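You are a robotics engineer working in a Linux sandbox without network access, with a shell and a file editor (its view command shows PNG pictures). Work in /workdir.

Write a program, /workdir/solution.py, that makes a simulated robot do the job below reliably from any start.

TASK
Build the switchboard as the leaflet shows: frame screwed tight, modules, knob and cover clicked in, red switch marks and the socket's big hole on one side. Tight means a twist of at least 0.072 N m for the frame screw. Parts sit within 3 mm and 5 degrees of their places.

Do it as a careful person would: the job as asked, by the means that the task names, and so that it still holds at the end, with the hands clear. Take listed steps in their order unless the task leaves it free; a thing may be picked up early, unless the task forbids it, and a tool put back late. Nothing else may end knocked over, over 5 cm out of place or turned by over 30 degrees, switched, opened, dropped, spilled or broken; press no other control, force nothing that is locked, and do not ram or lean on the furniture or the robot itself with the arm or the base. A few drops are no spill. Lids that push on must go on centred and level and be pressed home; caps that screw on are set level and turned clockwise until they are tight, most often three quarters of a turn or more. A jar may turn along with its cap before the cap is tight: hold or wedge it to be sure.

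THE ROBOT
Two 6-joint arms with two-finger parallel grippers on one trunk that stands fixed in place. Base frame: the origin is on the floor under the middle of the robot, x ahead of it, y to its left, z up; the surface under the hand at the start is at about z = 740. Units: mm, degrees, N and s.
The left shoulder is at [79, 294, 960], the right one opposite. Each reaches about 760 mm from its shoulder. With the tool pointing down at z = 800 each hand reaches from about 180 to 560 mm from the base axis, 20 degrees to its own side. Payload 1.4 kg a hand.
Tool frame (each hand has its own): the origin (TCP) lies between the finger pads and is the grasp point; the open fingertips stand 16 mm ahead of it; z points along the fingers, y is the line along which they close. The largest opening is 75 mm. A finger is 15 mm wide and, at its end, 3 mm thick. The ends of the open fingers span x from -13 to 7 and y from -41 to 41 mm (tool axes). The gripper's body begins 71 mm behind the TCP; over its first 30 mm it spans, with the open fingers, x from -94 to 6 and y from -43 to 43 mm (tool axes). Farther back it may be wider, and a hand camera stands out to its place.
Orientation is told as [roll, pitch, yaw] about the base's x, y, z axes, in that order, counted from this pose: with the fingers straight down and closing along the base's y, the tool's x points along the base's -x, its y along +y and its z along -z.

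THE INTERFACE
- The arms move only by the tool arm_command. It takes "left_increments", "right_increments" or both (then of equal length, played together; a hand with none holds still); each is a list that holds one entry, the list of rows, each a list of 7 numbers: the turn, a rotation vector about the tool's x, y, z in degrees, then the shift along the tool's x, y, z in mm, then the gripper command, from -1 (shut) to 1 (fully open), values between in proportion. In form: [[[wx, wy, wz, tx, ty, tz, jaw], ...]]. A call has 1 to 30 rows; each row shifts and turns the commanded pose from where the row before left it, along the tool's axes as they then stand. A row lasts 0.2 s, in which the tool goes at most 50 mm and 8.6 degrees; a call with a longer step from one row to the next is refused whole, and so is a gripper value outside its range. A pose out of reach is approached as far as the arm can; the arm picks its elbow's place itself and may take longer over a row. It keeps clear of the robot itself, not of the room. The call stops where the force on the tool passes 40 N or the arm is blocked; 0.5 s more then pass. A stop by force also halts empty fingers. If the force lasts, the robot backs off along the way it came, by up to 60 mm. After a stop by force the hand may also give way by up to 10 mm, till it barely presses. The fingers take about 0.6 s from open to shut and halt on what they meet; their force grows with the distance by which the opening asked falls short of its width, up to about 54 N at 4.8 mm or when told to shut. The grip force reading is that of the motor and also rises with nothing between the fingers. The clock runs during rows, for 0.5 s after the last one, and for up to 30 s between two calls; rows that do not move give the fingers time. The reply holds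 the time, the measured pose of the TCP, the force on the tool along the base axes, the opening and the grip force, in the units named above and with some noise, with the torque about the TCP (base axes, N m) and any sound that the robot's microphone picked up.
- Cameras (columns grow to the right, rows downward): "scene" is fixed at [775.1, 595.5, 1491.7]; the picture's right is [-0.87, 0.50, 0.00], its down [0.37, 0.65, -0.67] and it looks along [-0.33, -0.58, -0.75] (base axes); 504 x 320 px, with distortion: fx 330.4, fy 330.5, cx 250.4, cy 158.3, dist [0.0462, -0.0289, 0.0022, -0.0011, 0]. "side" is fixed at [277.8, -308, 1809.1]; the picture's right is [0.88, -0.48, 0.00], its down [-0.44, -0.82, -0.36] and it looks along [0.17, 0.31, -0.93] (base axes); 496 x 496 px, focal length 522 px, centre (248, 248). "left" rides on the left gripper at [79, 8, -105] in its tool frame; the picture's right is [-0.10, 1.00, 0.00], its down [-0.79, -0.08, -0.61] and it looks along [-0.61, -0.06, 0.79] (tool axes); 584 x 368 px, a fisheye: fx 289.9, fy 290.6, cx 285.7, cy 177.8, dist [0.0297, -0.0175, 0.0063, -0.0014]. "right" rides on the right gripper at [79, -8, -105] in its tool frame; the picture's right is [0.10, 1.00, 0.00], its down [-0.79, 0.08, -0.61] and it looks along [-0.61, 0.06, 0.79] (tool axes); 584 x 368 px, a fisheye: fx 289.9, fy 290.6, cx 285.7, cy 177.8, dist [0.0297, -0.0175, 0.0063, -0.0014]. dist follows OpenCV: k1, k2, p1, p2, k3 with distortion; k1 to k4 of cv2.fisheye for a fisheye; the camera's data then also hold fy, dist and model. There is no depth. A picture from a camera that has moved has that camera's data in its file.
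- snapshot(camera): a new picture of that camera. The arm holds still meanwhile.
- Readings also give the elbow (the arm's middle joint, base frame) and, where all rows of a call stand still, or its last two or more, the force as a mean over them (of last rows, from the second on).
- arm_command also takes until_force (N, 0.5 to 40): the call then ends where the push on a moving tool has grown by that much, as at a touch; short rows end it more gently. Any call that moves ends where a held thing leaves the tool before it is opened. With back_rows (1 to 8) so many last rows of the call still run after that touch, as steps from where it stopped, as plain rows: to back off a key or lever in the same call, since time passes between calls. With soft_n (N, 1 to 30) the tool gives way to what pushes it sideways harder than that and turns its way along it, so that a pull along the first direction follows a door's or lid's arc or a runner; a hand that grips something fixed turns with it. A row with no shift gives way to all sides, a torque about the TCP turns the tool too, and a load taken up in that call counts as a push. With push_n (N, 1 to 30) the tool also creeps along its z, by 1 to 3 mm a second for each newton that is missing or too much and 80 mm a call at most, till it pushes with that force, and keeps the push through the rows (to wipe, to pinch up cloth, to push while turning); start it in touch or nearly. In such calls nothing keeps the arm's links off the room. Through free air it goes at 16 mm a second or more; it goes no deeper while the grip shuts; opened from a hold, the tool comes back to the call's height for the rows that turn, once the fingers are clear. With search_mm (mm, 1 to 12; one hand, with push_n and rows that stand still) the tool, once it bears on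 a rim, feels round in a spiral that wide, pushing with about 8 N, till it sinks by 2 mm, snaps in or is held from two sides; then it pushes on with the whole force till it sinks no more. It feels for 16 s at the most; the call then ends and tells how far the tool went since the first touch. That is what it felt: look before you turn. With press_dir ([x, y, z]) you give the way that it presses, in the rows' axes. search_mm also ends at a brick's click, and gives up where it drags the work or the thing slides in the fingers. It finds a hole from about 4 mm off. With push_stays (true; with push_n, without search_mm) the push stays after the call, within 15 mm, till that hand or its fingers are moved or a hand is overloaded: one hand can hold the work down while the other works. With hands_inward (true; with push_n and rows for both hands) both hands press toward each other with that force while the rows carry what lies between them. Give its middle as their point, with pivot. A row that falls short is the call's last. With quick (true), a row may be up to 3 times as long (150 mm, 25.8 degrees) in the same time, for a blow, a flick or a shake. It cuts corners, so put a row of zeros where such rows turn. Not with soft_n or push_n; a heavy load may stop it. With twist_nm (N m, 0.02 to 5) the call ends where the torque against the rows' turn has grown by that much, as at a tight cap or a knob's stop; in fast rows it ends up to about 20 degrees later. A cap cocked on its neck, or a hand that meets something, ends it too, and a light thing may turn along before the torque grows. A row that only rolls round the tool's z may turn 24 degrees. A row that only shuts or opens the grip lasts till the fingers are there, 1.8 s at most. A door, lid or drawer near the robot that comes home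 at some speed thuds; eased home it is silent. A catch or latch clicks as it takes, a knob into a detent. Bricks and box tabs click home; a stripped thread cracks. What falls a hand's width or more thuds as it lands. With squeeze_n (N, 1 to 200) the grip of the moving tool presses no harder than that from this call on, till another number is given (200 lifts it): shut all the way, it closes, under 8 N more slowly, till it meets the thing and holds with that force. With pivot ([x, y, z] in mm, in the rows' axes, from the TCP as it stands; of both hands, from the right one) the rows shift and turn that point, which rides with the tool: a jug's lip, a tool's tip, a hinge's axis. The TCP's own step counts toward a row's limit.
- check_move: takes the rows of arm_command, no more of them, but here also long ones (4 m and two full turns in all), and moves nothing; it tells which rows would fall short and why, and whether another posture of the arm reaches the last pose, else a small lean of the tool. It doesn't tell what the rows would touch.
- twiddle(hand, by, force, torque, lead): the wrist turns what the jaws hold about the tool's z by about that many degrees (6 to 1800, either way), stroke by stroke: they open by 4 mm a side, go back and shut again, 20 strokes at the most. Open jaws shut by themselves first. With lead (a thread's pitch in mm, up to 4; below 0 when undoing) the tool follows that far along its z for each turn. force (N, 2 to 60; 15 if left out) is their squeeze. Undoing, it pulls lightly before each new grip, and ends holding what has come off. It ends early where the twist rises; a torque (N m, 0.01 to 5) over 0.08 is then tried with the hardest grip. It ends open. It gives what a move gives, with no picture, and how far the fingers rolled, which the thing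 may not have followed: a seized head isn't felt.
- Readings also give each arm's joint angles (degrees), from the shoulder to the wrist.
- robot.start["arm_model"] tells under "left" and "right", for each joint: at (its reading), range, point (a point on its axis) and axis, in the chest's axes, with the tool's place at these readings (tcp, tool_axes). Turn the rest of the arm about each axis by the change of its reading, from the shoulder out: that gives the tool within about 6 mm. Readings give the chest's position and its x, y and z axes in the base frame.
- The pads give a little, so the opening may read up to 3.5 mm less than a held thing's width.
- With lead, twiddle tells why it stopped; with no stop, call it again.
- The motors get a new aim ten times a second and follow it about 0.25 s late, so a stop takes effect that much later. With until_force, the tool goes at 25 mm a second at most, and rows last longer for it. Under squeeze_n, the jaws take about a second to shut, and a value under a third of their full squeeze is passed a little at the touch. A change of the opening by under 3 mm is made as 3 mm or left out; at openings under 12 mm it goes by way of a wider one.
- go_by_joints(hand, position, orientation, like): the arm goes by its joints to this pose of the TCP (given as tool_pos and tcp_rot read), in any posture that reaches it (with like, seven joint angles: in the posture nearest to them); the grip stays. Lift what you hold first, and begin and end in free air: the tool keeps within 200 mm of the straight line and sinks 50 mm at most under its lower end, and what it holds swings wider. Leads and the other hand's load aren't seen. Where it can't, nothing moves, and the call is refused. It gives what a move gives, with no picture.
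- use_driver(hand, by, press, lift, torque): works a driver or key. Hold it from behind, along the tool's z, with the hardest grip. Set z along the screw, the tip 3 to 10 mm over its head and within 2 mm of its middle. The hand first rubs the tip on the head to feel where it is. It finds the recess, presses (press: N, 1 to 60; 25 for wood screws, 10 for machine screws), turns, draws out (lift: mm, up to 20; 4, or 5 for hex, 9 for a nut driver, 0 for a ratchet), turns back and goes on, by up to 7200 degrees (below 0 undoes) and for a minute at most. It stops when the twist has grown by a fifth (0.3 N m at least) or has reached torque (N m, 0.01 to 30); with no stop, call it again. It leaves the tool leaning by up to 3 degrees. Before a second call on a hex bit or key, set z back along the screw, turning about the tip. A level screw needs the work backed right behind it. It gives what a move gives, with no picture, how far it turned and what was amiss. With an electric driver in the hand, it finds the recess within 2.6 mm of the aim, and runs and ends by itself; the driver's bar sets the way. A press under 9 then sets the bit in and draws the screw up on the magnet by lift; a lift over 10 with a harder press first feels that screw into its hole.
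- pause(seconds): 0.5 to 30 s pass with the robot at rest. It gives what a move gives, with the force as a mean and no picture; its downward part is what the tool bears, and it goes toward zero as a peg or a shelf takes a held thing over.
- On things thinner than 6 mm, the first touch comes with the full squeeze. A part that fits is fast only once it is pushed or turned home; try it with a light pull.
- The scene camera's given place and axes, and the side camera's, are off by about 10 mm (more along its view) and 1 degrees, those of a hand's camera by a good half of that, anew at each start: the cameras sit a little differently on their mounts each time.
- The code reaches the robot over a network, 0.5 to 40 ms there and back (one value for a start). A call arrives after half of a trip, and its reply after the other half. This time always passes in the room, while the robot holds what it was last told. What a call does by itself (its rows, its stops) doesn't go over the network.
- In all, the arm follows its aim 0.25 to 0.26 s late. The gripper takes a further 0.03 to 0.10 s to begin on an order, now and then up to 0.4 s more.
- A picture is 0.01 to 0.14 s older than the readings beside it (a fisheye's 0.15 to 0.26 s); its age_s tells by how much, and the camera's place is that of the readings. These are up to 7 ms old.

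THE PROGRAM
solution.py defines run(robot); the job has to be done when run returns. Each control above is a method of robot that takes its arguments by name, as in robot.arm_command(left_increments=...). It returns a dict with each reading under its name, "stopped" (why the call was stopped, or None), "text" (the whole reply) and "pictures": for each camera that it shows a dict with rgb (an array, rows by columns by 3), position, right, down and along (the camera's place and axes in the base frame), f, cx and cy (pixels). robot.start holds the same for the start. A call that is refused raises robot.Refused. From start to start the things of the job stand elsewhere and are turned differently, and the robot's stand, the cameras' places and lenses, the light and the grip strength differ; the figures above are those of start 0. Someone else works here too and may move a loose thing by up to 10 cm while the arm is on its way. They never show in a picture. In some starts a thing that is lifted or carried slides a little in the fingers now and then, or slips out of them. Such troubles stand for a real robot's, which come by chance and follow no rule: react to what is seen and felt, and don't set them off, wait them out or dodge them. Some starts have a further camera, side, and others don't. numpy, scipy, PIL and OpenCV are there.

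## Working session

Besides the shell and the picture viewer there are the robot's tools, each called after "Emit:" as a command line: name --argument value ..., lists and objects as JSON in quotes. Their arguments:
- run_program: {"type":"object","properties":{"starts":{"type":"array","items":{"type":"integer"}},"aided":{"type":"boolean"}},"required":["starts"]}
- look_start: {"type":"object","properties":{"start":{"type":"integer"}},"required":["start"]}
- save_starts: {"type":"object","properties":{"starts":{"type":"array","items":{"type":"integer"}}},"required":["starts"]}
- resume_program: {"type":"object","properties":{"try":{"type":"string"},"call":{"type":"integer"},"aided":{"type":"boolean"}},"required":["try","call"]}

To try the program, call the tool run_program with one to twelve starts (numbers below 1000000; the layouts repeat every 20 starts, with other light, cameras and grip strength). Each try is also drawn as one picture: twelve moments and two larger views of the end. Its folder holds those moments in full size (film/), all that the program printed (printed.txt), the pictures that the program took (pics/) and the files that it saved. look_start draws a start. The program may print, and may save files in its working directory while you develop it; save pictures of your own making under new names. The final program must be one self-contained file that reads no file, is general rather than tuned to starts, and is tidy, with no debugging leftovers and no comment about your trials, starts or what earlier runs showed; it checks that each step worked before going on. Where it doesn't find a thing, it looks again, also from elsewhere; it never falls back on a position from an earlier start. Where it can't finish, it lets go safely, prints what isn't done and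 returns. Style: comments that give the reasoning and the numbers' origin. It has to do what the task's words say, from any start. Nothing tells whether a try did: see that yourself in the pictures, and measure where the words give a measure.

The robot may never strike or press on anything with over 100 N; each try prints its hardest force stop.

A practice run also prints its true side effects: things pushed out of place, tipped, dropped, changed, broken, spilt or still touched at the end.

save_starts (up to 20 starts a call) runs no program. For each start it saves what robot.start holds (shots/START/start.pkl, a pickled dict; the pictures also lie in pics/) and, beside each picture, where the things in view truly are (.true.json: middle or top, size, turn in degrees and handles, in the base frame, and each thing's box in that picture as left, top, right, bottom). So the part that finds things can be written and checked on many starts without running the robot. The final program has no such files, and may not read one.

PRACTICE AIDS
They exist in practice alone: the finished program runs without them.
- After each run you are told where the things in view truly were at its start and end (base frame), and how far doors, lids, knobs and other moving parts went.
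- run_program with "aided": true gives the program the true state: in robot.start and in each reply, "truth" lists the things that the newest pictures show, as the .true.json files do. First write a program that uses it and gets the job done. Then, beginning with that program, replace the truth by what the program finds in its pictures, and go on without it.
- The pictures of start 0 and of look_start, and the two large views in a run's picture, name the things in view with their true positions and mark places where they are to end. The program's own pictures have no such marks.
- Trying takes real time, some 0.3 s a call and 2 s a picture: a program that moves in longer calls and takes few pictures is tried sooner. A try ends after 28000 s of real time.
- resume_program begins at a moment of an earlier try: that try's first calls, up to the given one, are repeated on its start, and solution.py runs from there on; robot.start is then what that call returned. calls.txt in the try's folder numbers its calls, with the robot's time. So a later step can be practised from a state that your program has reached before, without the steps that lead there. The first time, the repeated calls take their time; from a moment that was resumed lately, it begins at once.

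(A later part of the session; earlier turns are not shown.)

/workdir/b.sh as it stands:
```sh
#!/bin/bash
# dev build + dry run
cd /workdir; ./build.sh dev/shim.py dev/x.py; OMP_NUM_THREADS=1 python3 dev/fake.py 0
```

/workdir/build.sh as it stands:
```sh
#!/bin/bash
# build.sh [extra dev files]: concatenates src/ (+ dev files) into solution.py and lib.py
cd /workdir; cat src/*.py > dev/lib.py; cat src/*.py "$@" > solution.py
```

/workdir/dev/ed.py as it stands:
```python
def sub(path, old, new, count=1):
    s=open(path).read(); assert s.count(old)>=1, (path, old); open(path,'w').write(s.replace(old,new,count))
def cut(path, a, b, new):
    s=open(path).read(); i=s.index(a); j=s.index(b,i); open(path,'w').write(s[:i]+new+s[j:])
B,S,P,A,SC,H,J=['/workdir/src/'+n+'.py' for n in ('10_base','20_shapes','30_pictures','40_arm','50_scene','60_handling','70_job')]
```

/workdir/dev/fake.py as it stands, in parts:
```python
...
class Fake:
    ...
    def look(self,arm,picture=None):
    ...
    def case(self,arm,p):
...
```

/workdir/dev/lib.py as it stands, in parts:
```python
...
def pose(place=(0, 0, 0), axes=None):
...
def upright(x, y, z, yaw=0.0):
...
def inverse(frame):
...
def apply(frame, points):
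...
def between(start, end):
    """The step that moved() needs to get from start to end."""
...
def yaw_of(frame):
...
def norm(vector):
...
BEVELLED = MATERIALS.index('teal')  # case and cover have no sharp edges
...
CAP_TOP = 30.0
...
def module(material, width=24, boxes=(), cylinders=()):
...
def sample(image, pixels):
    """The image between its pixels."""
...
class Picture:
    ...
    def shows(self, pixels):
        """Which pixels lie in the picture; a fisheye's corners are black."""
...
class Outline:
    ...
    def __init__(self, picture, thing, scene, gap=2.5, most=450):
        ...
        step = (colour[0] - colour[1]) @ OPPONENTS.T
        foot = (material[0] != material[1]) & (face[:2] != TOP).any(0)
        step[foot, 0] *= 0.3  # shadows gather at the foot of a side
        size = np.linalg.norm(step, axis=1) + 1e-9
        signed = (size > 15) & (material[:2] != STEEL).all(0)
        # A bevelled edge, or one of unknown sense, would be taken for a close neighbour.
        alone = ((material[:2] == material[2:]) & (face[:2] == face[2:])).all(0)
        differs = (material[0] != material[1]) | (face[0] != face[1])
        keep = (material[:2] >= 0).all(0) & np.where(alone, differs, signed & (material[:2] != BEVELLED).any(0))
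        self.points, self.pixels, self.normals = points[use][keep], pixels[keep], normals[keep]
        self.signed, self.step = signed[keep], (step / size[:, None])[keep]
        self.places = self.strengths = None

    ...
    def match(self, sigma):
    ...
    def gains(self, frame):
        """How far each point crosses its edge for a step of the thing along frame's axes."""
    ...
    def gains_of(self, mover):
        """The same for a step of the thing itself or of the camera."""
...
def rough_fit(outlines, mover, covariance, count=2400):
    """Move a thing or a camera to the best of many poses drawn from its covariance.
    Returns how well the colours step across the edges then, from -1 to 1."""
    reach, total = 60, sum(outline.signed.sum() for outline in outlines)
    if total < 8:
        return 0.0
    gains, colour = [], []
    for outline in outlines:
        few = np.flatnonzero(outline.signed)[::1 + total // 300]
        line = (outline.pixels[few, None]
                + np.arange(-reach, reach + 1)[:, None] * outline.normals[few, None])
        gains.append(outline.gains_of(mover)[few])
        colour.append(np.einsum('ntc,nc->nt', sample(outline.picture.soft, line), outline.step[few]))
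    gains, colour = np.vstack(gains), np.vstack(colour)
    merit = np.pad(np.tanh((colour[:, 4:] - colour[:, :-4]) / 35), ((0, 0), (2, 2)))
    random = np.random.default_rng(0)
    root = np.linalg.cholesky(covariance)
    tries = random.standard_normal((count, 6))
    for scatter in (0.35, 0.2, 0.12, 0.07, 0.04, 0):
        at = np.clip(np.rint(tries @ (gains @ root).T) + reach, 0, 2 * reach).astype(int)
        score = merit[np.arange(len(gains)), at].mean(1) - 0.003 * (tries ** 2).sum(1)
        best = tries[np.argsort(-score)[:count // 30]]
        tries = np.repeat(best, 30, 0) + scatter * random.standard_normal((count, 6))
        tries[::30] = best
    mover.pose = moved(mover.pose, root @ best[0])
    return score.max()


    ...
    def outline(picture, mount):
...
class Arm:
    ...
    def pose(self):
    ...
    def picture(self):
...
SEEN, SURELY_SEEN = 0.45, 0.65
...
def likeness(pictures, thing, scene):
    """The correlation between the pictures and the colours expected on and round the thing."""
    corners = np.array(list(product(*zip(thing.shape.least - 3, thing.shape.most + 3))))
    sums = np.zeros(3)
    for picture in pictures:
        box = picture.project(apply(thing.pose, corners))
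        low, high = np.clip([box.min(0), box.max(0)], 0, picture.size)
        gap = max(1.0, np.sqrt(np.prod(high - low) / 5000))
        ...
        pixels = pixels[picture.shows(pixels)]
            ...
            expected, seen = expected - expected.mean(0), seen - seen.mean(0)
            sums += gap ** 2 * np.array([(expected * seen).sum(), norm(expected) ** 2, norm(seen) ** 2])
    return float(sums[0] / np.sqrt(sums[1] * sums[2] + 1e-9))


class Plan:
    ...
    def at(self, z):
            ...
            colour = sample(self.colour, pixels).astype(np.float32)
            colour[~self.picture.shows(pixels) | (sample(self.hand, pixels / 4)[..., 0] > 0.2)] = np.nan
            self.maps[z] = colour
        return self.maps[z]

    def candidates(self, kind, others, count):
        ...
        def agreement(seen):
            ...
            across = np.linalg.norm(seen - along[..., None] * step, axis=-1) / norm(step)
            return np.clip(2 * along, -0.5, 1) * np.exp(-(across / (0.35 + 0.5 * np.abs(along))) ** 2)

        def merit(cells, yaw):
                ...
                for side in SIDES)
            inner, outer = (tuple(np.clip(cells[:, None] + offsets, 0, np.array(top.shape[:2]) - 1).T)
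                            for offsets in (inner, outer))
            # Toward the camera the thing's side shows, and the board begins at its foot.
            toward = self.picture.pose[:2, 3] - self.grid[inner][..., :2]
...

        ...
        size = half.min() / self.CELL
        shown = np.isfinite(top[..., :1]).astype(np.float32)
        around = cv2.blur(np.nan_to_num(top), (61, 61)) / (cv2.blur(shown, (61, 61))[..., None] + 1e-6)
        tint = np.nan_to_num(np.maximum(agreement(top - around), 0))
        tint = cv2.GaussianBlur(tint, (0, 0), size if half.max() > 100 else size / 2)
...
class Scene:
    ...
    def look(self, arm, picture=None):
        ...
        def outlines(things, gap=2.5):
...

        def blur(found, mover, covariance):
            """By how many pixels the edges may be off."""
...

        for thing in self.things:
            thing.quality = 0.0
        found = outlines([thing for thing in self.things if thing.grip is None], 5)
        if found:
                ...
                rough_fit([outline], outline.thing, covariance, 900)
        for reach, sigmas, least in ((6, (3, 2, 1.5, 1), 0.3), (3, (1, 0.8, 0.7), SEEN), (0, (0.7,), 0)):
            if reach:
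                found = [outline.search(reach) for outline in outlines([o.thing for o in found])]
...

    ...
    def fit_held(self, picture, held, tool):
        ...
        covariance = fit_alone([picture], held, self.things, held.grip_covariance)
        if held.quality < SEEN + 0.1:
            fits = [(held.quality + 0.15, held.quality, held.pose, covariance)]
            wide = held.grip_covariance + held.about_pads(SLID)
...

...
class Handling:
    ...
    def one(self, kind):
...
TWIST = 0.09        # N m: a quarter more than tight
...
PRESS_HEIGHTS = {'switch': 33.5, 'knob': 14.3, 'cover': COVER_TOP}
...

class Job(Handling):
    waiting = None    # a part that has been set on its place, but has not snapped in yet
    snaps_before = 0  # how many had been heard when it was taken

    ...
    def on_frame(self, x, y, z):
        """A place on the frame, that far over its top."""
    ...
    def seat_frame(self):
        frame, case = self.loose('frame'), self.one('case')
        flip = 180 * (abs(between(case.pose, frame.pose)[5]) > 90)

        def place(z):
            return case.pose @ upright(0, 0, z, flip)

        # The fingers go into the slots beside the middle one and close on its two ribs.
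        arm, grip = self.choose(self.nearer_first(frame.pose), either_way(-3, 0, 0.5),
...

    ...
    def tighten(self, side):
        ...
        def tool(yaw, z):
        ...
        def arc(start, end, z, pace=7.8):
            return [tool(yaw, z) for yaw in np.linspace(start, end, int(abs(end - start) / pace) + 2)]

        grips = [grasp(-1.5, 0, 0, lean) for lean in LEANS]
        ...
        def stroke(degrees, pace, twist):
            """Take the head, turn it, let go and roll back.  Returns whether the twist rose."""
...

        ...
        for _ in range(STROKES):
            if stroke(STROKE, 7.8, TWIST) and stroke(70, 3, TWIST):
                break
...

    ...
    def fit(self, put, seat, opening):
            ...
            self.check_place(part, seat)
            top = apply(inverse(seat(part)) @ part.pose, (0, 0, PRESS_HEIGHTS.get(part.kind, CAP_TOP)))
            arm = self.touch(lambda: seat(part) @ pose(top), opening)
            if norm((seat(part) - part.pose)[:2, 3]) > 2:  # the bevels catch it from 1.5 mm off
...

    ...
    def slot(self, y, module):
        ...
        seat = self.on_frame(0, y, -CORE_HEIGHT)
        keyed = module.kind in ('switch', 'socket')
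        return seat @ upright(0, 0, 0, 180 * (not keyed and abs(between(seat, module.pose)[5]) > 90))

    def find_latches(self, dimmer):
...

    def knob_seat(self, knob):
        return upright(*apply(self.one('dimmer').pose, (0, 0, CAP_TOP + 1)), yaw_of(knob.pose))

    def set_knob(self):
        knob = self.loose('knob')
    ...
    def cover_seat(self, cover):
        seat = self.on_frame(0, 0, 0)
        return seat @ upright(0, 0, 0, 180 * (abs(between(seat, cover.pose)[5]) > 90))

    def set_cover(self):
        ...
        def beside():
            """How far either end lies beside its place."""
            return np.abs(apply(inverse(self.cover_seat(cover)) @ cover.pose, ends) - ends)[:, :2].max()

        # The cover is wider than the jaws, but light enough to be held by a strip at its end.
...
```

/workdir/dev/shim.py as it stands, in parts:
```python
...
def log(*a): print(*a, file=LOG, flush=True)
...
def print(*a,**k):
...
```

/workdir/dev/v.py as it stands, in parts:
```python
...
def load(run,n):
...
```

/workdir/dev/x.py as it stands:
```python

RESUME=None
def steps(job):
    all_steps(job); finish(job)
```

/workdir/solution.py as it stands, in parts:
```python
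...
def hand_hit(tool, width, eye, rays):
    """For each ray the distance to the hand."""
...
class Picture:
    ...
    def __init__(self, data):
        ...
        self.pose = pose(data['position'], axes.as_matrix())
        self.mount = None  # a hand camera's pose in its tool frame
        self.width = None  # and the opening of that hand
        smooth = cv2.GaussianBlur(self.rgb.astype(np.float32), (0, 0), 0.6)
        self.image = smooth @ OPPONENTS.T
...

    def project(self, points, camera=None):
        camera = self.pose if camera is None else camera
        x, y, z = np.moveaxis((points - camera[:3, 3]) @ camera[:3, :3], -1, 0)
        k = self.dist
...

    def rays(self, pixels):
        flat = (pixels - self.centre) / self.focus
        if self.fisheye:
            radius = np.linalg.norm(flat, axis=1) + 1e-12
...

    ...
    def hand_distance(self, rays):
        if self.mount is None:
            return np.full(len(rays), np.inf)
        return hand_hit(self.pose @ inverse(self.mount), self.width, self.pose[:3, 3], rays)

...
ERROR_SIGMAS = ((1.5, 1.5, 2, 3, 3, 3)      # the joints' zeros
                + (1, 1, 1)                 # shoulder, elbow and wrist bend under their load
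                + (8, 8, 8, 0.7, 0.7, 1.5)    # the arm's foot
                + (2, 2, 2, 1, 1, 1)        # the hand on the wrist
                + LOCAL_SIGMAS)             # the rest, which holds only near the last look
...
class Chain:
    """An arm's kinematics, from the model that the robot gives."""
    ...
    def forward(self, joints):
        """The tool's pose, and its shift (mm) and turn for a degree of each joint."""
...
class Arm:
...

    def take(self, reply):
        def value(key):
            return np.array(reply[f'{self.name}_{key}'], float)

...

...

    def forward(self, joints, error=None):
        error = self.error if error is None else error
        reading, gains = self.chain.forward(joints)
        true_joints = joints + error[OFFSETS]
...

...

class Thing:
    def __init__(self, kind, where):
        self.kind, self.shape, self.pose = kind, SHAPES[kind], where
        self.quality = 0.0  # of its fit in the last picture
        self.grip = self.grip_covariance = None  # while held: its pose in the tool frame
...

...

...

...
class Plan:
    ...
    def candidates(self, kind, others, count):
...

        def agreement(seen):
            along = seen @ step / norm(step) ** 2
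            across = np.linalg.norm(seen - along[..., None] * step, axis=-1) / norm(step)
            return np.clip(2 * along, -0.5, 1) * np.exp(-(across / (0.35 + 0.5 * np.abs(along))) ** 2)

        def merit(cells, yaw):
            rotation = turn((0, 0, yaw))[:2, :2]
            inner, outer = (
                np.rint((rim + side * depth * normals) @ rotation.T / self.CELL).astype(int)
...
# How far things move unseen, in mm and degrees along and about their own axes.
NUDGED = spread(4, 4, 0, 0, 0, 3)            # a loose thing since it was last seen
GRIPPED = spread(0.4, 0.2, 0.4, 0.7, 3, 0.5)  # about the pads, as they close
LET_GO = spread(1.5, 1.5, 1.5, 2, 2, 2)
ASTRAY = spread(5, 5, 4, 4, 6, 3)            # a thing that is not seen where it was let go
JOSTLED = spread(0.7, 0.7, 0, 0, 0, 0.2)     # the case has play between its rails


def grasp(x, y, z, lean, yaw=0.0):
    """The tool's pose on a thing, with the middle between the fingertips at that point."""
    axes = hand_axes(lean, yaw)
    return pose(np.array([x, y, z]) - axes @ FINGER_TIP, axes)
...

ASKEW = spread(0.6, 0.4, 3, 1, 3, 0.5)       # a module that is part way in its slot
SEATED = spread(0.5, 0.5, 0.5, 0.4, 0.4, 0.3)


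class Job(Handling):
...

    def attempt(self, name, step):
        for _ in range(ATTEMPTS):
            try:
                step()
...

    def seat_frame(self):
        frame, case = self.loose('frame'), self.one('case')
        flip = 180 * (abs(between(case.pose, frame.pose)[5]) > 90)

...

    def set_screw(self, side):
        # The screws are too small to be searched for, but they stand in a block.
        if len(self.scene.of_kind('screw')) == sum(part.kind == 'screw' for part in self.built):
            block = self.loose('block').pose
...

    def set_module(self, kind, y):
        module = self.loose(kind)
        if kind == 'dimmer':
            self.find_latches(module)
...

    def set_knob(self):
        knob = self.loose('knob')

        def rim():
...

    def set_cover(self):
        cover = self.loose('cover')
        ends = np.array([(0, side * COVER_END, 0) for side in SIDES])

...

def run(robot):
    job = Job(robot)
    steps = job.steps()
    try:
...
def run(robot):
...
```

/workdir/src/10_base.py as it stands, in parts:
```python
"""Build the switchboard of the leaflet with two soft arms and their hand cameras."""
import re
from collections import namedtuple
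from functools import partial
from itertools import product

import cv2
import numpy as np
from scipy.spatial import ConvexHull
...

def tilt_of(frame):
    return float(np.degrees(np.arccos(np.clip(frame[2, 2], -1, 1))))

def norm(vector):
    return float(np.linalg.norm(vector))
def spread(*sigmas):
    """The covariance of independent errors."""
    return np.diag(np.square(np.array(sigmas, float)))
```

View /workdir/m.png

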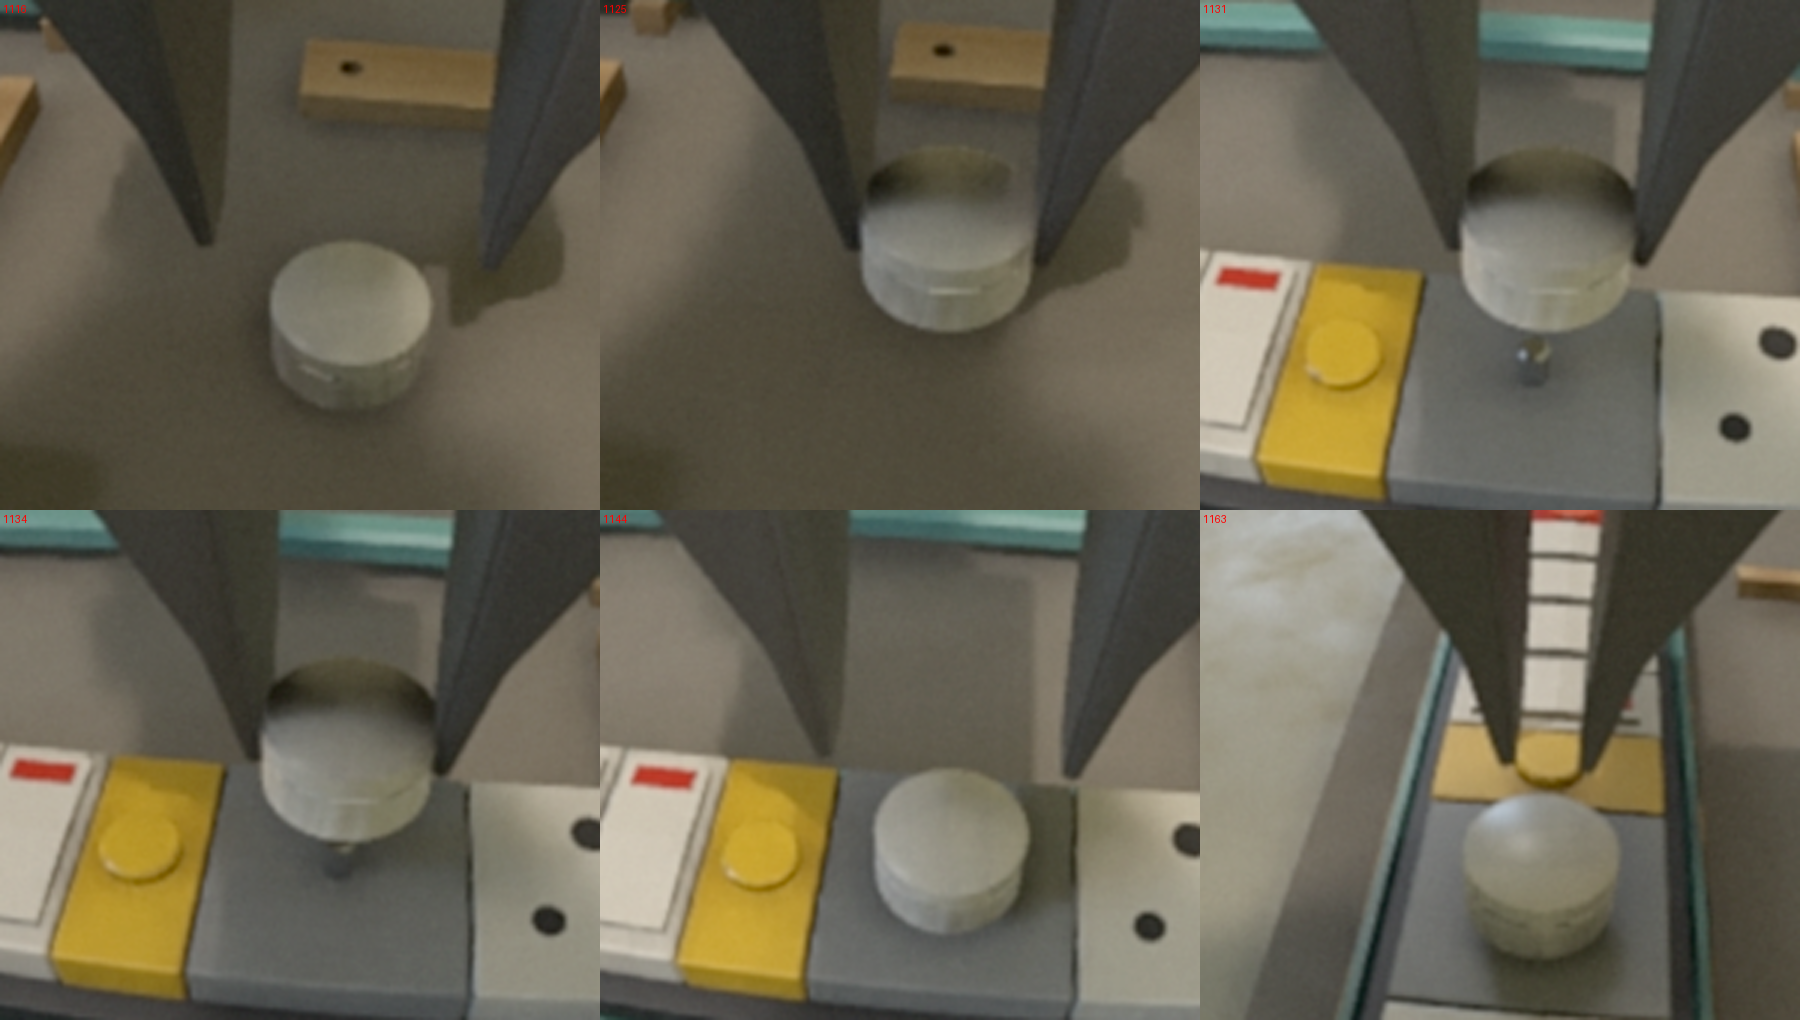

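```bash
cd /workdir && cat > dev/held.py <<'E'
import re,glob,sys,numpy as np
H={'frame':9.6,'cover':10.7}
rows=[]
for f in sorted(glob.glob('/workdir/runs/0[3-9][0-9]_start*/log.txt')):
    n=0; prev=None
    for l in open(f):
        m=re.match(r'(\d+) ',l)
        if m: n=int(m[1])
        m=re.match(r'\s+held (\w+) (\S+) dgrip \[([^]]*)\] \[([^]]*)\]\[([^]]*)\] true \[([^]]*)\] yaw (\S+) tilt (\S+) z \[([^,]*),',l)
        if m:
            v=lambda s:np.array(s.replace(',',' ').split(),float)
            k,q,d,p,a,t=m[1],float(m[2]),v(m[3]),v(m[4]),v(m[5]),v(m[6])
            ez=p[2]-float(m[9])
            rows.append((k,q,ez))
            if np.abs(d).max()>2.2 or abs(ez)>3.2 and k not in('cover','frame'): print(f.split('/')[3],n,k,'q',q,'d',d,'est-true xy',(p[:2]-t[:2]).round(1),'foot',round(ez,1),'tilt est',round(np.hypot(*a[:2]),1),'true',m[8])
for k in sorted(set(r[0] for r in rows)):
    q=np.array([r[1] for r in rows if r[0]==k]); print(k,len(q),np.percentile(q,[0,10,50,90]).round(2))
E
python3 dev/held.py | cut -c1-170
```

```text
034_start16 129 screw q 0.7 d [ 1.2  0.4  0.5  0.6 -3.   0. ] est-true xy [ 1.  -0.1] foot -0.7 tilt est 2.2 true 2
034_start19 157 screw q 0.75 d [ 1.2  0.6  0.6  1.  -4.4  0.1] est-true xy [-0.1 -0.7] foot 0.2 tilt est 4.6 true 4
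034_start19 210 screw q 0.61 d [ 0.3  0.   0.  -0.  -0.9  0. ] est-true xy [0.2 1. ] foot -3.4 tilt est 0.6 true 2
034_start22 143 screw q 0.78 d [ 1.1  0.   0.5  0.  -3.1  0. ] est-true xy [-1.1  0.1] foot -0.7 tilt est 1.6 true 0
036_start40 1127 knob q 0.61 d [ 0.9  0.1  0.1  0.1 -8.7  0. ] est-true xy [ 0.  -1.3] foot 1.0 tilt est 9.1 true 0
036_start40 1130 knob q 0.58 d [ 0.2  0.  -0.3  0.  -0.2  0. ] est-true xy [-0.8 -1.4] foot 3.3 tilt est 1.3 true 8
036_start41 146 screw q 0.45 d [ 0.4  0.3 -0.3  0.4 -2.6  0. ] est-true xy [-0.9 -0.8] foot -1.6 tilt est 2.6 true 2
036_start43 1098 socket q 0.75 d [ 1.  -0.1 -4.3 -0.3 -3.   0.2] est-true xy [ 0.9 -0.6] foot 1.7 tilt est 2.8 true 3
036_start44 88 screw q 0.46 d [-1.  -0.3 -0.3 -0.5  4.2 -0.1] est-true xy [-1.5 -1.7] foot -0.2 tilt est 4.5 true 2
036_start44 141 screw q 0.45 d [0. 0. 0. 0. 0. 0.] est-true xy [-0.7 -0.6] foot -3.2 tilt est 1.7 true 3
036_start44 171 screw q 0.67 d [ 0.9 -0.1  0.3 -0.1 -3.2 -0. ] est-true xy [-0.7 -0.3] foot -2.7 tilt est 3.8 true 5
036_start44 1134 knob q 0.52 d [ -0.1  -0.  -12.3  -0.1  -3.1  -0. ] est-true xy [-0.8 -1. ] foot -11.6 tilt est 3.2 true 1
bell 30 [0.51 0.58 0.68 0.77]
cover 71 [0.57 0.62 0.67 0.71]
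dimmer 31 [0.55 0.6  0.65 0.78]
frame 30 [0.83 0.83 0.88 0.9 ]
fuse 30 [0.68 0.69 0.78 0.86]
indicator 30 [0.74 0.76 0.84 0.93]
knob 30 [0.41 0.51 0.67 0.82]
screw 58 [0.43 0.51 0.71 0.85]
socket 31 [0.68 0.7  0.74 0.95]
switch 121 [0.48 0.56 0.73 0.83]
```

```bash
cd /workdir && awk 'length>100{print FILENAME":"FNR": "length}' src/*.py; python3 -m pyflakes dev/lib.py 2>&1 | head; python3 -m pycodestyle --version 2>&1 | head -1; cat dev/fake.py | head -60
```

```text
src/30_pictures.py:153: 112
src/30_pictures.py:204: 101
src/50_scene.py:77: 104
src/50_scene.py:102: 104
src/50_scene.py:128: 102
src/50_scene.py:135: 102
src/50_scene.py:146: 103
src/50_scene.py:265: 105
src/70_job.py:128: 102
src/70_job.py:203: 103
src/70_job.py:234: 101
src/70_job.py:303: 104
python3.13: No module named pyflakes
python3.13: No module named pycodestyle
"offline kinematic stand-in: python3 dev/fake.py [start]"
import sys,pickle,runpy,os,numpy as np
sys.path.insert(0,'/workdir/dev')
import lib
from scipy.spatial.transform import Rotation
class Fake:
    class Refused(Exception): pass
    def __init__(s,n):
        s.start=pickle.load(open(f'/workdir/shots/{n}/start.pkl','rb')); s.r={k:v for k,v in s.start.items() if k!='pictures'}; s.r.setdefault('text',''); s.r.setdefault('stopped',None)
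        s.arms={a:lib.Arm(s,a) for a in ('left','right')}; s.t=0
    def arm_command(s,**kw):
        for a,A in s.arms.items():
            rows=kw.get(a+'_increments')
            if not rows: continue
            T=A.reading; q=A.joints; assert len(rows[0])<=30
            for r in rows[0]:
                assert np.linalg.norm(r[:3])<=8.6 and np.linalg.norm(r[3:6])<=50,r
                T=lib.moved(T,np.r_[r[3:6],r[:3]]); q,e=A.chain.solve(T,q)
                if e>1: print('SHORT',a,T[:3,3],e)
            s.r=dict(s.r); s.r[a+'_tool_pos']=T[:3,3]; s.r[a+'_tcp_rot']=Rotation.from_matrix(T[:3,:3]@lib.FINGERS_DOWN).as_euler('xyz',degrees=True)
            s.r[a+'_joint angles']=np.insert(q,2,0); s.r[a+'_grip_width']=(r[6]+1)*37.5 if r[6]>-1 else getattr(s,'w',0); A.take(s.r)
        s.r['stopped']=None
        if 'twist_nm' in kw:
            s.t+=1
            A=[a for a in G['JOB'].arms if a.name+'_increments' in kw][0]; sc=min(G['JOB'].scene.of_kind('screw'),key=lambda t:lib.distance(t.pose,A.pose)); sc.pose=lib.raised(sc.pose,-0.45*(sc.pose[2,3]>774.3))
            if s.t%14>11: s.r['stopped']='torque'
        return s.r
    def snapshot(s,camera): return dict(pictures=s.start['pictures'],text='')
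    def pause(s,seconds): return s.r
    def twiddle(s,**k): return s.r
if __name__=='__main__':
    os.chdir('/tmp'); G={'__name__':'sol'}; exec(compile(open('/workdir/solution.py').read(),'/workdir/solution.py','exec'),G)
    from s4 import TRUE
    def look(self,arm,picture=None):
        for t in self.things: t.quality=0.9
        if arm.held: self.carry_along(arm,arm.pose)
        return picture or arm.picture()
    def case(self,arm,p):
        for k,x,y,z in TRUE: self.put(G['Thing'](k,lib.upright(x,y,z)),lib.spread(1,1,1,1,1,1))
    _pick=G['Job'].pick
    def pick(self,arm,thing,grip,width,*a,**k): F.w=width-1; return _pick(self,arm,thing,grip,width,*a,**k)
    G['Job'].pick=pick
    _bd=G['Job'].bear_down
    def bd(self,arm): print('press',arm.name,np.round(lib.angles(arm.pose[:3,:3]@lib.FINGERS_DOWN)),round(180-lib.tilt_of(arm.pose)),arm.joints.round()); arm.snaps+=1
    G['Job'].bear_down=bd
    G['_look']=look; G['Scene'].search_case=case; G['fit_mount']=lambda p,m:m
    F=Fake(int(sys.argv[1]) if sys.argv[1:] else 0)
    if G.get('RESUME'):
        j=G['restore'](G['Spy'](F),'/workdir/runs/'+G['RESUME'])
        for a in j.arms: F.r={**F.r,**{k:v for k,v in a.reply.items() if k.startswith(a.name)}}; F.arms[a.name].chain=a.chain; F.arms[a.name].take(F.r)
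    G['run'](F); print('fake ok')
```

```bash
cd /workdir && rm -rf old/src_036 && cp -r src old/src_036 && python3 - <<'E'
exec(open('/workdir/dev/ed.py').read())
# behaviour
sub(J,"""    def knob_seat(self, knob):
        return upright(*apply(self.one('dimmer').pose, (0, 0, CAP_TOP + 1)), yaw_of(knob.pose))
""","""    def knob_seat(self, knob):
        \"\"\"Where the knob's foot belongs.  It has no mark, so it keeps the turn that it had.\"\"\"
        return upright(*apply(self.one('dimmer').pose, (0, 0, CAP_TOP + 1)), yaw_of(knob.home))
""")
sub(SC,"""        if held.quality < SEEN + 0.1:
            fits =""","""        # The knob's glossy top mirrors the hand, which leaves too little outline to tell by.
        if held.quality < SEEN + 0.1 and held.kind != 'knob':
            fits =""")
sub(J,"stroke(70, 3, TWIST)","stroke(45, 3, TWIST)")
# long lines
sub(P,"""        keep = (material[:2] >= 0).all(0) & np.where(alone, differs, signed & (material[:2] != BEVELLED).any(0))
""","""        sharp = (material[:2] != BEVELLED).any(0)
        keep = (material[:2] >= 0).all(0) & np.where(alone, differs, signed & sharp)
""")
sub(P,"""        gains.append(outline.gains_of(mover)[few])
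        colour.append(np.einsum('ntc,nc->nt', sample(outline.picture.soft, line), outline.step[few]))
""","""        seen = sample(outline.picture.soft, line)
        gains.append(outline.gains_of(mover)[few])
        colour.append(np.einsum('ntc,nc->nt', seen, outline.step[few]))
""")
sub(SC,"""            sums += gap ** 2 * np.array([(expected * seen).sum(), norm(expected) ** 2, norm(seen) ** 2])
""","""            sums += gap ** 2 * np.sum([expected * seen, expected ** 2, seen ** 2], (1, 2))
""")
sub(SC,"""            colour[~self.picture.shows(pixels) | (sample(self.hand, pixels / 4)[..., 0] > 0.2)] = np.nan
""","""            hidden = sample(self.hand, pixels / 4)[..., 0] > 0.2
            colour[hidden | ~self.picture.shows(pixels)] = np.nan
""")
sub(SC,"""            return np.clip(2 * along, -0.5, 1) * np.exp(-(across / (0.35 + 0.5 * np.abs(along))) ** 2)
""","""            tolerance = 0.35 + 0.5 * np.abs(along)
            return np.clip(2 * along, -0.5, 1) * np.exp(-(across / tolerance) ** 2)
""")
sub(SC,"""            inner, outer = (tuple(np.clip(cells[:, None] + offsets, 0, np.array(top.shape[:2]) - 1).T)
                            for offsets in (inner, outer))
""","""            last = np.array(top.shape[:2]) - 1
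            inner, outer = (tuple(np.clip(cells[:, None] + offsets, 0, last).T)
                            for offsets in (inner, outer))
""")
sub(SC,"""        shown = np.isfinite(top[..., :1]).astype(np.float32)
        around = cv2.blur(np.nan_to_num(top), (61, 61)) / (cv2.blur(shown, (61, 61))[..., None] + 1e-6)
""","""        shown = cv2.blur(np.isfinite(top[..., 0]).astype(np.float32), (61, 61))
        around = cv2.blur(np.nan_to_num(top), (61, 61)) / (shown[..., None] + 1e-6)
""")
sub(SC,"""        for reach, sigmas, least in ((6, (3, 2, 1.5, 1), 0.3), (3, (1, 0.8, 0.7), SEEN), (0, (0.7,), 0)):
""","""        # Then all together, ever more narrowly; a thing that does not fit drops out.
        for reach, sigmas, least in ((6, (3, 2, 1.5, 1), 0.3), (3, (1, 0.8, 0.7), SEEN),
                                     (0, (0.7,), 0)):
""")
sub(SC,"""        for thing in self.things:
            thing.quality = 0.0
        found = outlines(""","""        # What is off by more than two pixels or so is fitted roughly: the camera, then the things.
        for thing in self.things:
            thing.quality = 0.0
        found = outlines(""")
sub(J,"""            return [tool(yaw, z) for yaw in np.linspace(start, end, int(abs(end - start) / pace) + 2)]
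""","""            count = int(abs(end - start) / pace) + 2
            return [tool(yaw, z) for yaw in np.linspace(start, end, count)]
""")
sub(J,"""            top = apply(inverse(seat(part)) @ part.pose, (0, 0, PRESS_HEIGHTS.get(part.kind, CAP_TOP)))
""","""            height = PRESS_HEIGHTS.get(part.kind, CAP_TOP)
            top = apply(inverse(seat(part)) @ part.pose, (0, 0, height))
""")
sub(J,"""        keyed = module.kind in ('switch', 'socket')
        return seat @ upright(0, 0, 0, 180 * (not keyed and abs(between(seat, module.pose)[5]) > 90))
""","""        return seat if module.kind in ('switch', 'socket') else nearer_way(seat, module.pose)
""")
sub(J,"""            return np.abs(apply(inverse(self.cover_seat(cover)) @ cover.pose, ends) - ends)[:, :2].max()
""","""            off = apply(inverse(self.cover_seat(cover)) @ cover.pose, ends) - ends
            return np.abs(off[:, :2]).max()
""")
sub(J,"""        seat = self.on_frame(0, 0, 0)
        return seat @ upright(0, 0, 0, 180 * (abs(between(seat, cover.pose)[5]) > 90))
""","""        return nearer_way(self.on_frame(0, 0, 0), cover.pose)
""")
sub(J,"""        flip = 180 * (abs(between(case.pose, frame.pose)[5]) > 90)

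        def place(z):
            return case.pose @ upright(0, 0, z, flip)
""","""
        def place(z):
            return nearer_way(case.pose @ pose((0, 0, z)), frame.pose)
""")
sub(J,"""class Job(Handling):
""","""def nearer_way(seat, part):
    \"\"\"A seat that takes a part either way round, turned as is nearer to the part's pose.\"\"\"
    return seat @ upright(0, 0, 0, 180 * (abs(between(seat, part)[5]) > 90))


class Job(Handling):
    \"\"\"The steps of the leaflet.\"\"\"

""")
E
awk 'length>100{print FILENAME":"FNR": "length}' src/*.py; ./b.sh | tail -5
```

```text
press right [ 12. -12.  89.] 15 [ 15.  38.  86.  51.  76. -74.]
press right [ 12. -12.  89.] 15 [ 22.  41.  81.  52.  76. -68.]
press right [ 12. -12.  89.] 15 [ 29.  48.  72.  52.  77. -60.]
1088 real 23 s
fake ok
```

```bash
cd /workdir && python3 - <<'E'
import ast,re,collections,pickle
src=open('dev/lib.py').read(); t=ast.parse(src)
names=set()
for n in ast.walk(t):
    if isinstance(n,(ast.FunctionDef,ast.ClassDef)): names.add(n.name)
    if isinstance(n,ast.Name) and isinstance(n.ctx,ast.Store): names.add(n.id)
    if isinstance(n,ast.Attribute) and isinstance(n.ctx,ast.Store): names.add(n.attr)
    if isinstance(n,ast.arg): names.add(n.arg)
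loads=collections.Counter()
for n in ast.walk(t):
    if isinstance(n,ast.Name) and isinstance(n.ctx,ast.Load): loads[n.id]+=1
    if isinstance(n,ast.Attribute) and isinstance(n.ctx,ast.Load): loads[n.attr]+=1
print('unused',[n for n in names if not loads[n]])
# unused locals / args per function
for f in ast.walk(t):
    if isinstance(f,ast.FunctionDef):
        st={n.id for n in ast.walk(f) if isinstance(n,ast.Name) and isinstance(n.ctx,ast.Store)}|{a.arg for a in f.args.args}
        ld={n.id for n in ast.walk(f) if isinstance(n,ast.Name) and isinstance(n.ctx,ast.Load)}
        u=st-ld-{'_','self'}
        if u: print(f.name,u)
        if not ast.get_docstring(f) and f.end_lineno-f.lineno>7: print('   no doc:',f.name,f.end_lineno-f.lineno)
for k in range(20):
    s=pickle.load(open(f'shots/{k}/start.pkl','rb')); print(k,[(c[0],p.get('model','')[:1],p['rgb'].shape[1]) for c,p in s['pictures'].items() if c in('left','right')],end='; ')
E
```

```text
unused ['_', 'tilt_of', '__init__', 'run']
   no doc: run 13
   no doc: __init__ 13
   no doc: _box_edges 17
   no doc: __init__ 15
   no doc: project 15
   no doc: rays 13
   no doc: __init__ 34
   no doc: __init__ 9
   no doc: __init__ 14
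   no doc: take 8
   no doc: forward 8
   no doc: __init__ 9
   no doc: attempt 8
   no doc: seat_frame 16
   no doc: set_screw 15
   no doc: set_module 14
   no doc: set_knob 11
   no doc: set_cover 33
   no doc: merit 12
0 [('r', 'f', 584), ('l', 'f', 584)]; 1 [('r', 'f', 584), ('l', 'f', 584)]; 2 [('r', 'f', 584), ('l', 'f', 584)]; 3 [('r', 'f', 584), ('l', 'f', 584)]; 4 [('r', 'f', 584), ('l', 'f', 584)]; 5 [('r', 'f', 584), ('l', 'f', 584)]; 6 [('r', 'f', 584), ('l', 'f', 584)]; 7 [('r', 'f', 584), ('l', 'f', 584)]; 8 [('r', 'f', 584), ('l', 'f', 584)]; 9 [('r', 'f', 584), ('l', 'f', 584)]; 10 [('r', 'f', 584), ('l', 'f', 584)]; 11 [('r', 'f', 584), ('l', 'f', 584)]; 12 [('r', 'f', 584), ('l', 'f', 584)]; 13 [('r', 'f', 584), ('l', 'f', 584)]; 14 [('r', 'f', 584), ('l', 'f', 584)]; 15 [('r', 'f', 584), ('l', 'f', 584)]; 16 [('r', 'f', 584), ('l', 'f', 584)]; 17 [('r', 'f', 584), ('l', 'f', 584)]; 18 [('r', 'f', 584), ('l', 'f', 584)]; 19 [('r', 'f', 584), ('l', 'f', 584)]; 
```

```bash
cd /workdir && python3 - <<'E'
exec(open('/workdir/dev/ed.py').read())
sub(B,'''"""Build the switchboard of the leaflet with two soft arms and their hand cameras."""
''','''"""Build the switchboard of the leaflet with two soft arms and their hand cameras.

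The arms' readings are off by millimetres and degrees, while the parts have about a millimetre
of play.  So each picture of a hand camera is matched with the edges of the parts' shapes, which
corrects the arm's pose and the parts' poses together; the last millimetre is felt for.  The
order is the leaflet's: frame, two screws, the modules from left to right, knob, cover.
"""
''')
cut(B,"def tilt_of(frame):","def norm(","")
sub(B,'''    return np.diag(np.square(np.array(sigmas, float)))
''','''    return np.diag(np.square(np.array(sigmas, float)))
''')
sub('/workdir/dev/fake.py',"round(180-lib.tilt_of(arm.pose)),","")
sub(P,"""        if self.mount is None:
            return np.full(len(rays), np.inf)
        return hand_hit(""","""        \"\"\"For each ray the distance to the camera's own hand.\"\"\"
        return hand_hit(""")
sub(P,"""        self.mount = None  # a hand camera's pose in its tool frame
        self.width = None  # and the opening of that hand
""","""        self.mount = None  # the camera's pose in its tool frame
        self.width = None  # and the opening of that hand
""")
sub(P,"""    def project(self, points, camera=None):
""","""    def project(self, points, camera=None):
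        \"\"\"The pixels of points, by OpenCV's lens models.\"\"\"
""")
sub(P,"""    def rays(self, pixels):
""","""    def rays(self, pixels):
        \"\"\"The directions, in the base frame, in which pixels look.\"\"\"
""")
sub(A,"""    def take(self, reply):
        def value""","""    def take(self, reply):
        \"\"\"Note the readings.  The joints are fitted to the tool's pose, which is told finer.\"\"\"
        def value""")
sub(A,"""    def forward(self, joints, error=None):
        error =""","""    def forward(self, joints, error=None):
        \"\"\"As Chain.forward, but for the true tool.\"\"\"
        error =""")
sub(J,"""    def attempt(self, name, step):
""","""    def attempt(self, name, step):
        \"\"\"Take a step, if need be several times.  Returns whether it is done.\"\"\"
""")
sub(J,"""    def seat_frame(self):
""","""    def seat_frame(self):
        \"\"\"Lay the frame on the case's bosses, and see that it lies flat there.\"\"\"
""")
sub(J,"""    def set_screw(self, side):
""","""    def set_screw(self, side):
        \"\"\"Stand a screw in its hole, by its head.\"\"\"
""")
sub(J,"""    def set_module(self, kind, y):
""","""    def set_module(self, kind, y):
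        \"\"\"Stand a module in the slot at y.\"\"\"
""")
sub(J,"""    def set_knob(self):
""","""    def set_knob(self):
        \"\"\"Put the knob half way down the dimmer's shaft.\"\"\"
""")
sub(J,"""    def set_cover(self):
""","""    def set_cover(self):
        \"\"\"Lay the cover on the case, with the modules in its window.\"\"\"
""")
sub(SC,"""        def merit(cells, yaw):
""","""        def merit(cells, yaw):
            \"\"\"The mean agreement round the outline; a hidden stretch counts a little.\"\"\"
""")
sub(SC,"""        def agreement(seen):
""","""        def agreement(seen):
            \"\"\"How well steps of colour match the expected one, up to 1.\"\"\"
""")
sub(SC,"""class Thing:
""","""class Thing:
    \"\"\"A shape at a place.\"\"\"

""")
sub(A,"""                + (1, 1, 1)                 # shoulder, elbow and wrist bend under their load
                + (8, 8, 8, 0.7, 0.7, 1.5)    # the arm's foot
""","""                + (1, 1, 1)                 # shoulder, elbow and wrist bend under their load
                + (8, 8, 8, 0.7, 0.7, 1.5)  # the arm's foot
""")
cut(H,"NUDGED = ","\n\ndef grasp","""NUDGED = spread(4, 4, 0, 0, 0, 3)             # a loose thing since it was last seen
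GRIPPED = spread(0.4, 0.2, 0.4, 0.7, 3, 0.5)  # about the pads, as they close
LET_GO = spread(1.5, 1.5, 1.5, 2, 2, 2)       # as the pads open
ASTRAY = spread(5, 5, 4, 4, 6, 3)             # a thing that is not seen where it was let go
JOSTLED = spread(0.7, 0.7, 0, 0, 0, 0.2)      # the case has play between its rails
""")
cut(J,"ASKEW = ","\n\ndef nearer_way","""ASKEW = spread(0.6, 0.4, 3, 1, 3, 0.5)         # a module that is part way in its slot
SEATED = spread(0.5, 0.5, 0.5, 0.4, 0.4, 0.3)  # a part that has snapped in
""")
sub(J,"""def run(robot):
""","""def run(robot):
    \"\"\"Take the steps in order until one fails; end with both hands empty and clear.\"\"\"
""")
E
tail -c 200 src/10_base.py | cat -A | tail -5; for f in src/*.py; do tail -c 30 $f | tr '\n' '~'; echo; done; awk 'length>100{print FILENAME":"FNR": "length}' src/*.py; ./b.sh | tail -2; ./build.sh; grep -n -B3 -A1 '^# -----' solution.py | grep -vE "^[0-9]+[:-]# " | head -60; python3 -c "import ast;ast.parse(open('/workdir/solution.py').read())"; wc solution.py
```

```text
def spread(*sigmas):$
    """The covariance of independent errors."""$
    return np.diag(np.square(np.array(sigmas, float)))$
$
$
e(np.array(sigmas, float)))~~~
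stance)~    return distance~~~
al, pull))~    return mount~~~
idth~        return picture~~~
    self.look(arm, picture)~~~
               arm.rise(30)~~~
('The switchboard is built.')~
1088 real 23 s
fake ok
24-TROUBLES = (Trouble, ArithmeticError, LookupError, ValueError)
25-
29-
--
94-    return np.diag(np.square(np.array(sigmas, float)))
95-
96-
100-
--
308-    return distance
309-
310-
314-
--
593-    return mount
594-
595-
599-
--
865-        return picture
866-
867-
871-
--
1238-            self.look(arm, picture)
1239-
1240-
1244-
--
1592-                arm.rise(30)
1593-
1594-
1598-
 1955 11649 95039 solution.py
```

```bash
cd /workdir && rm -rf old/src_037 && cp -r src old/src_037 && cp solution.py old/solution_037.py
```

```text
(no output)
```

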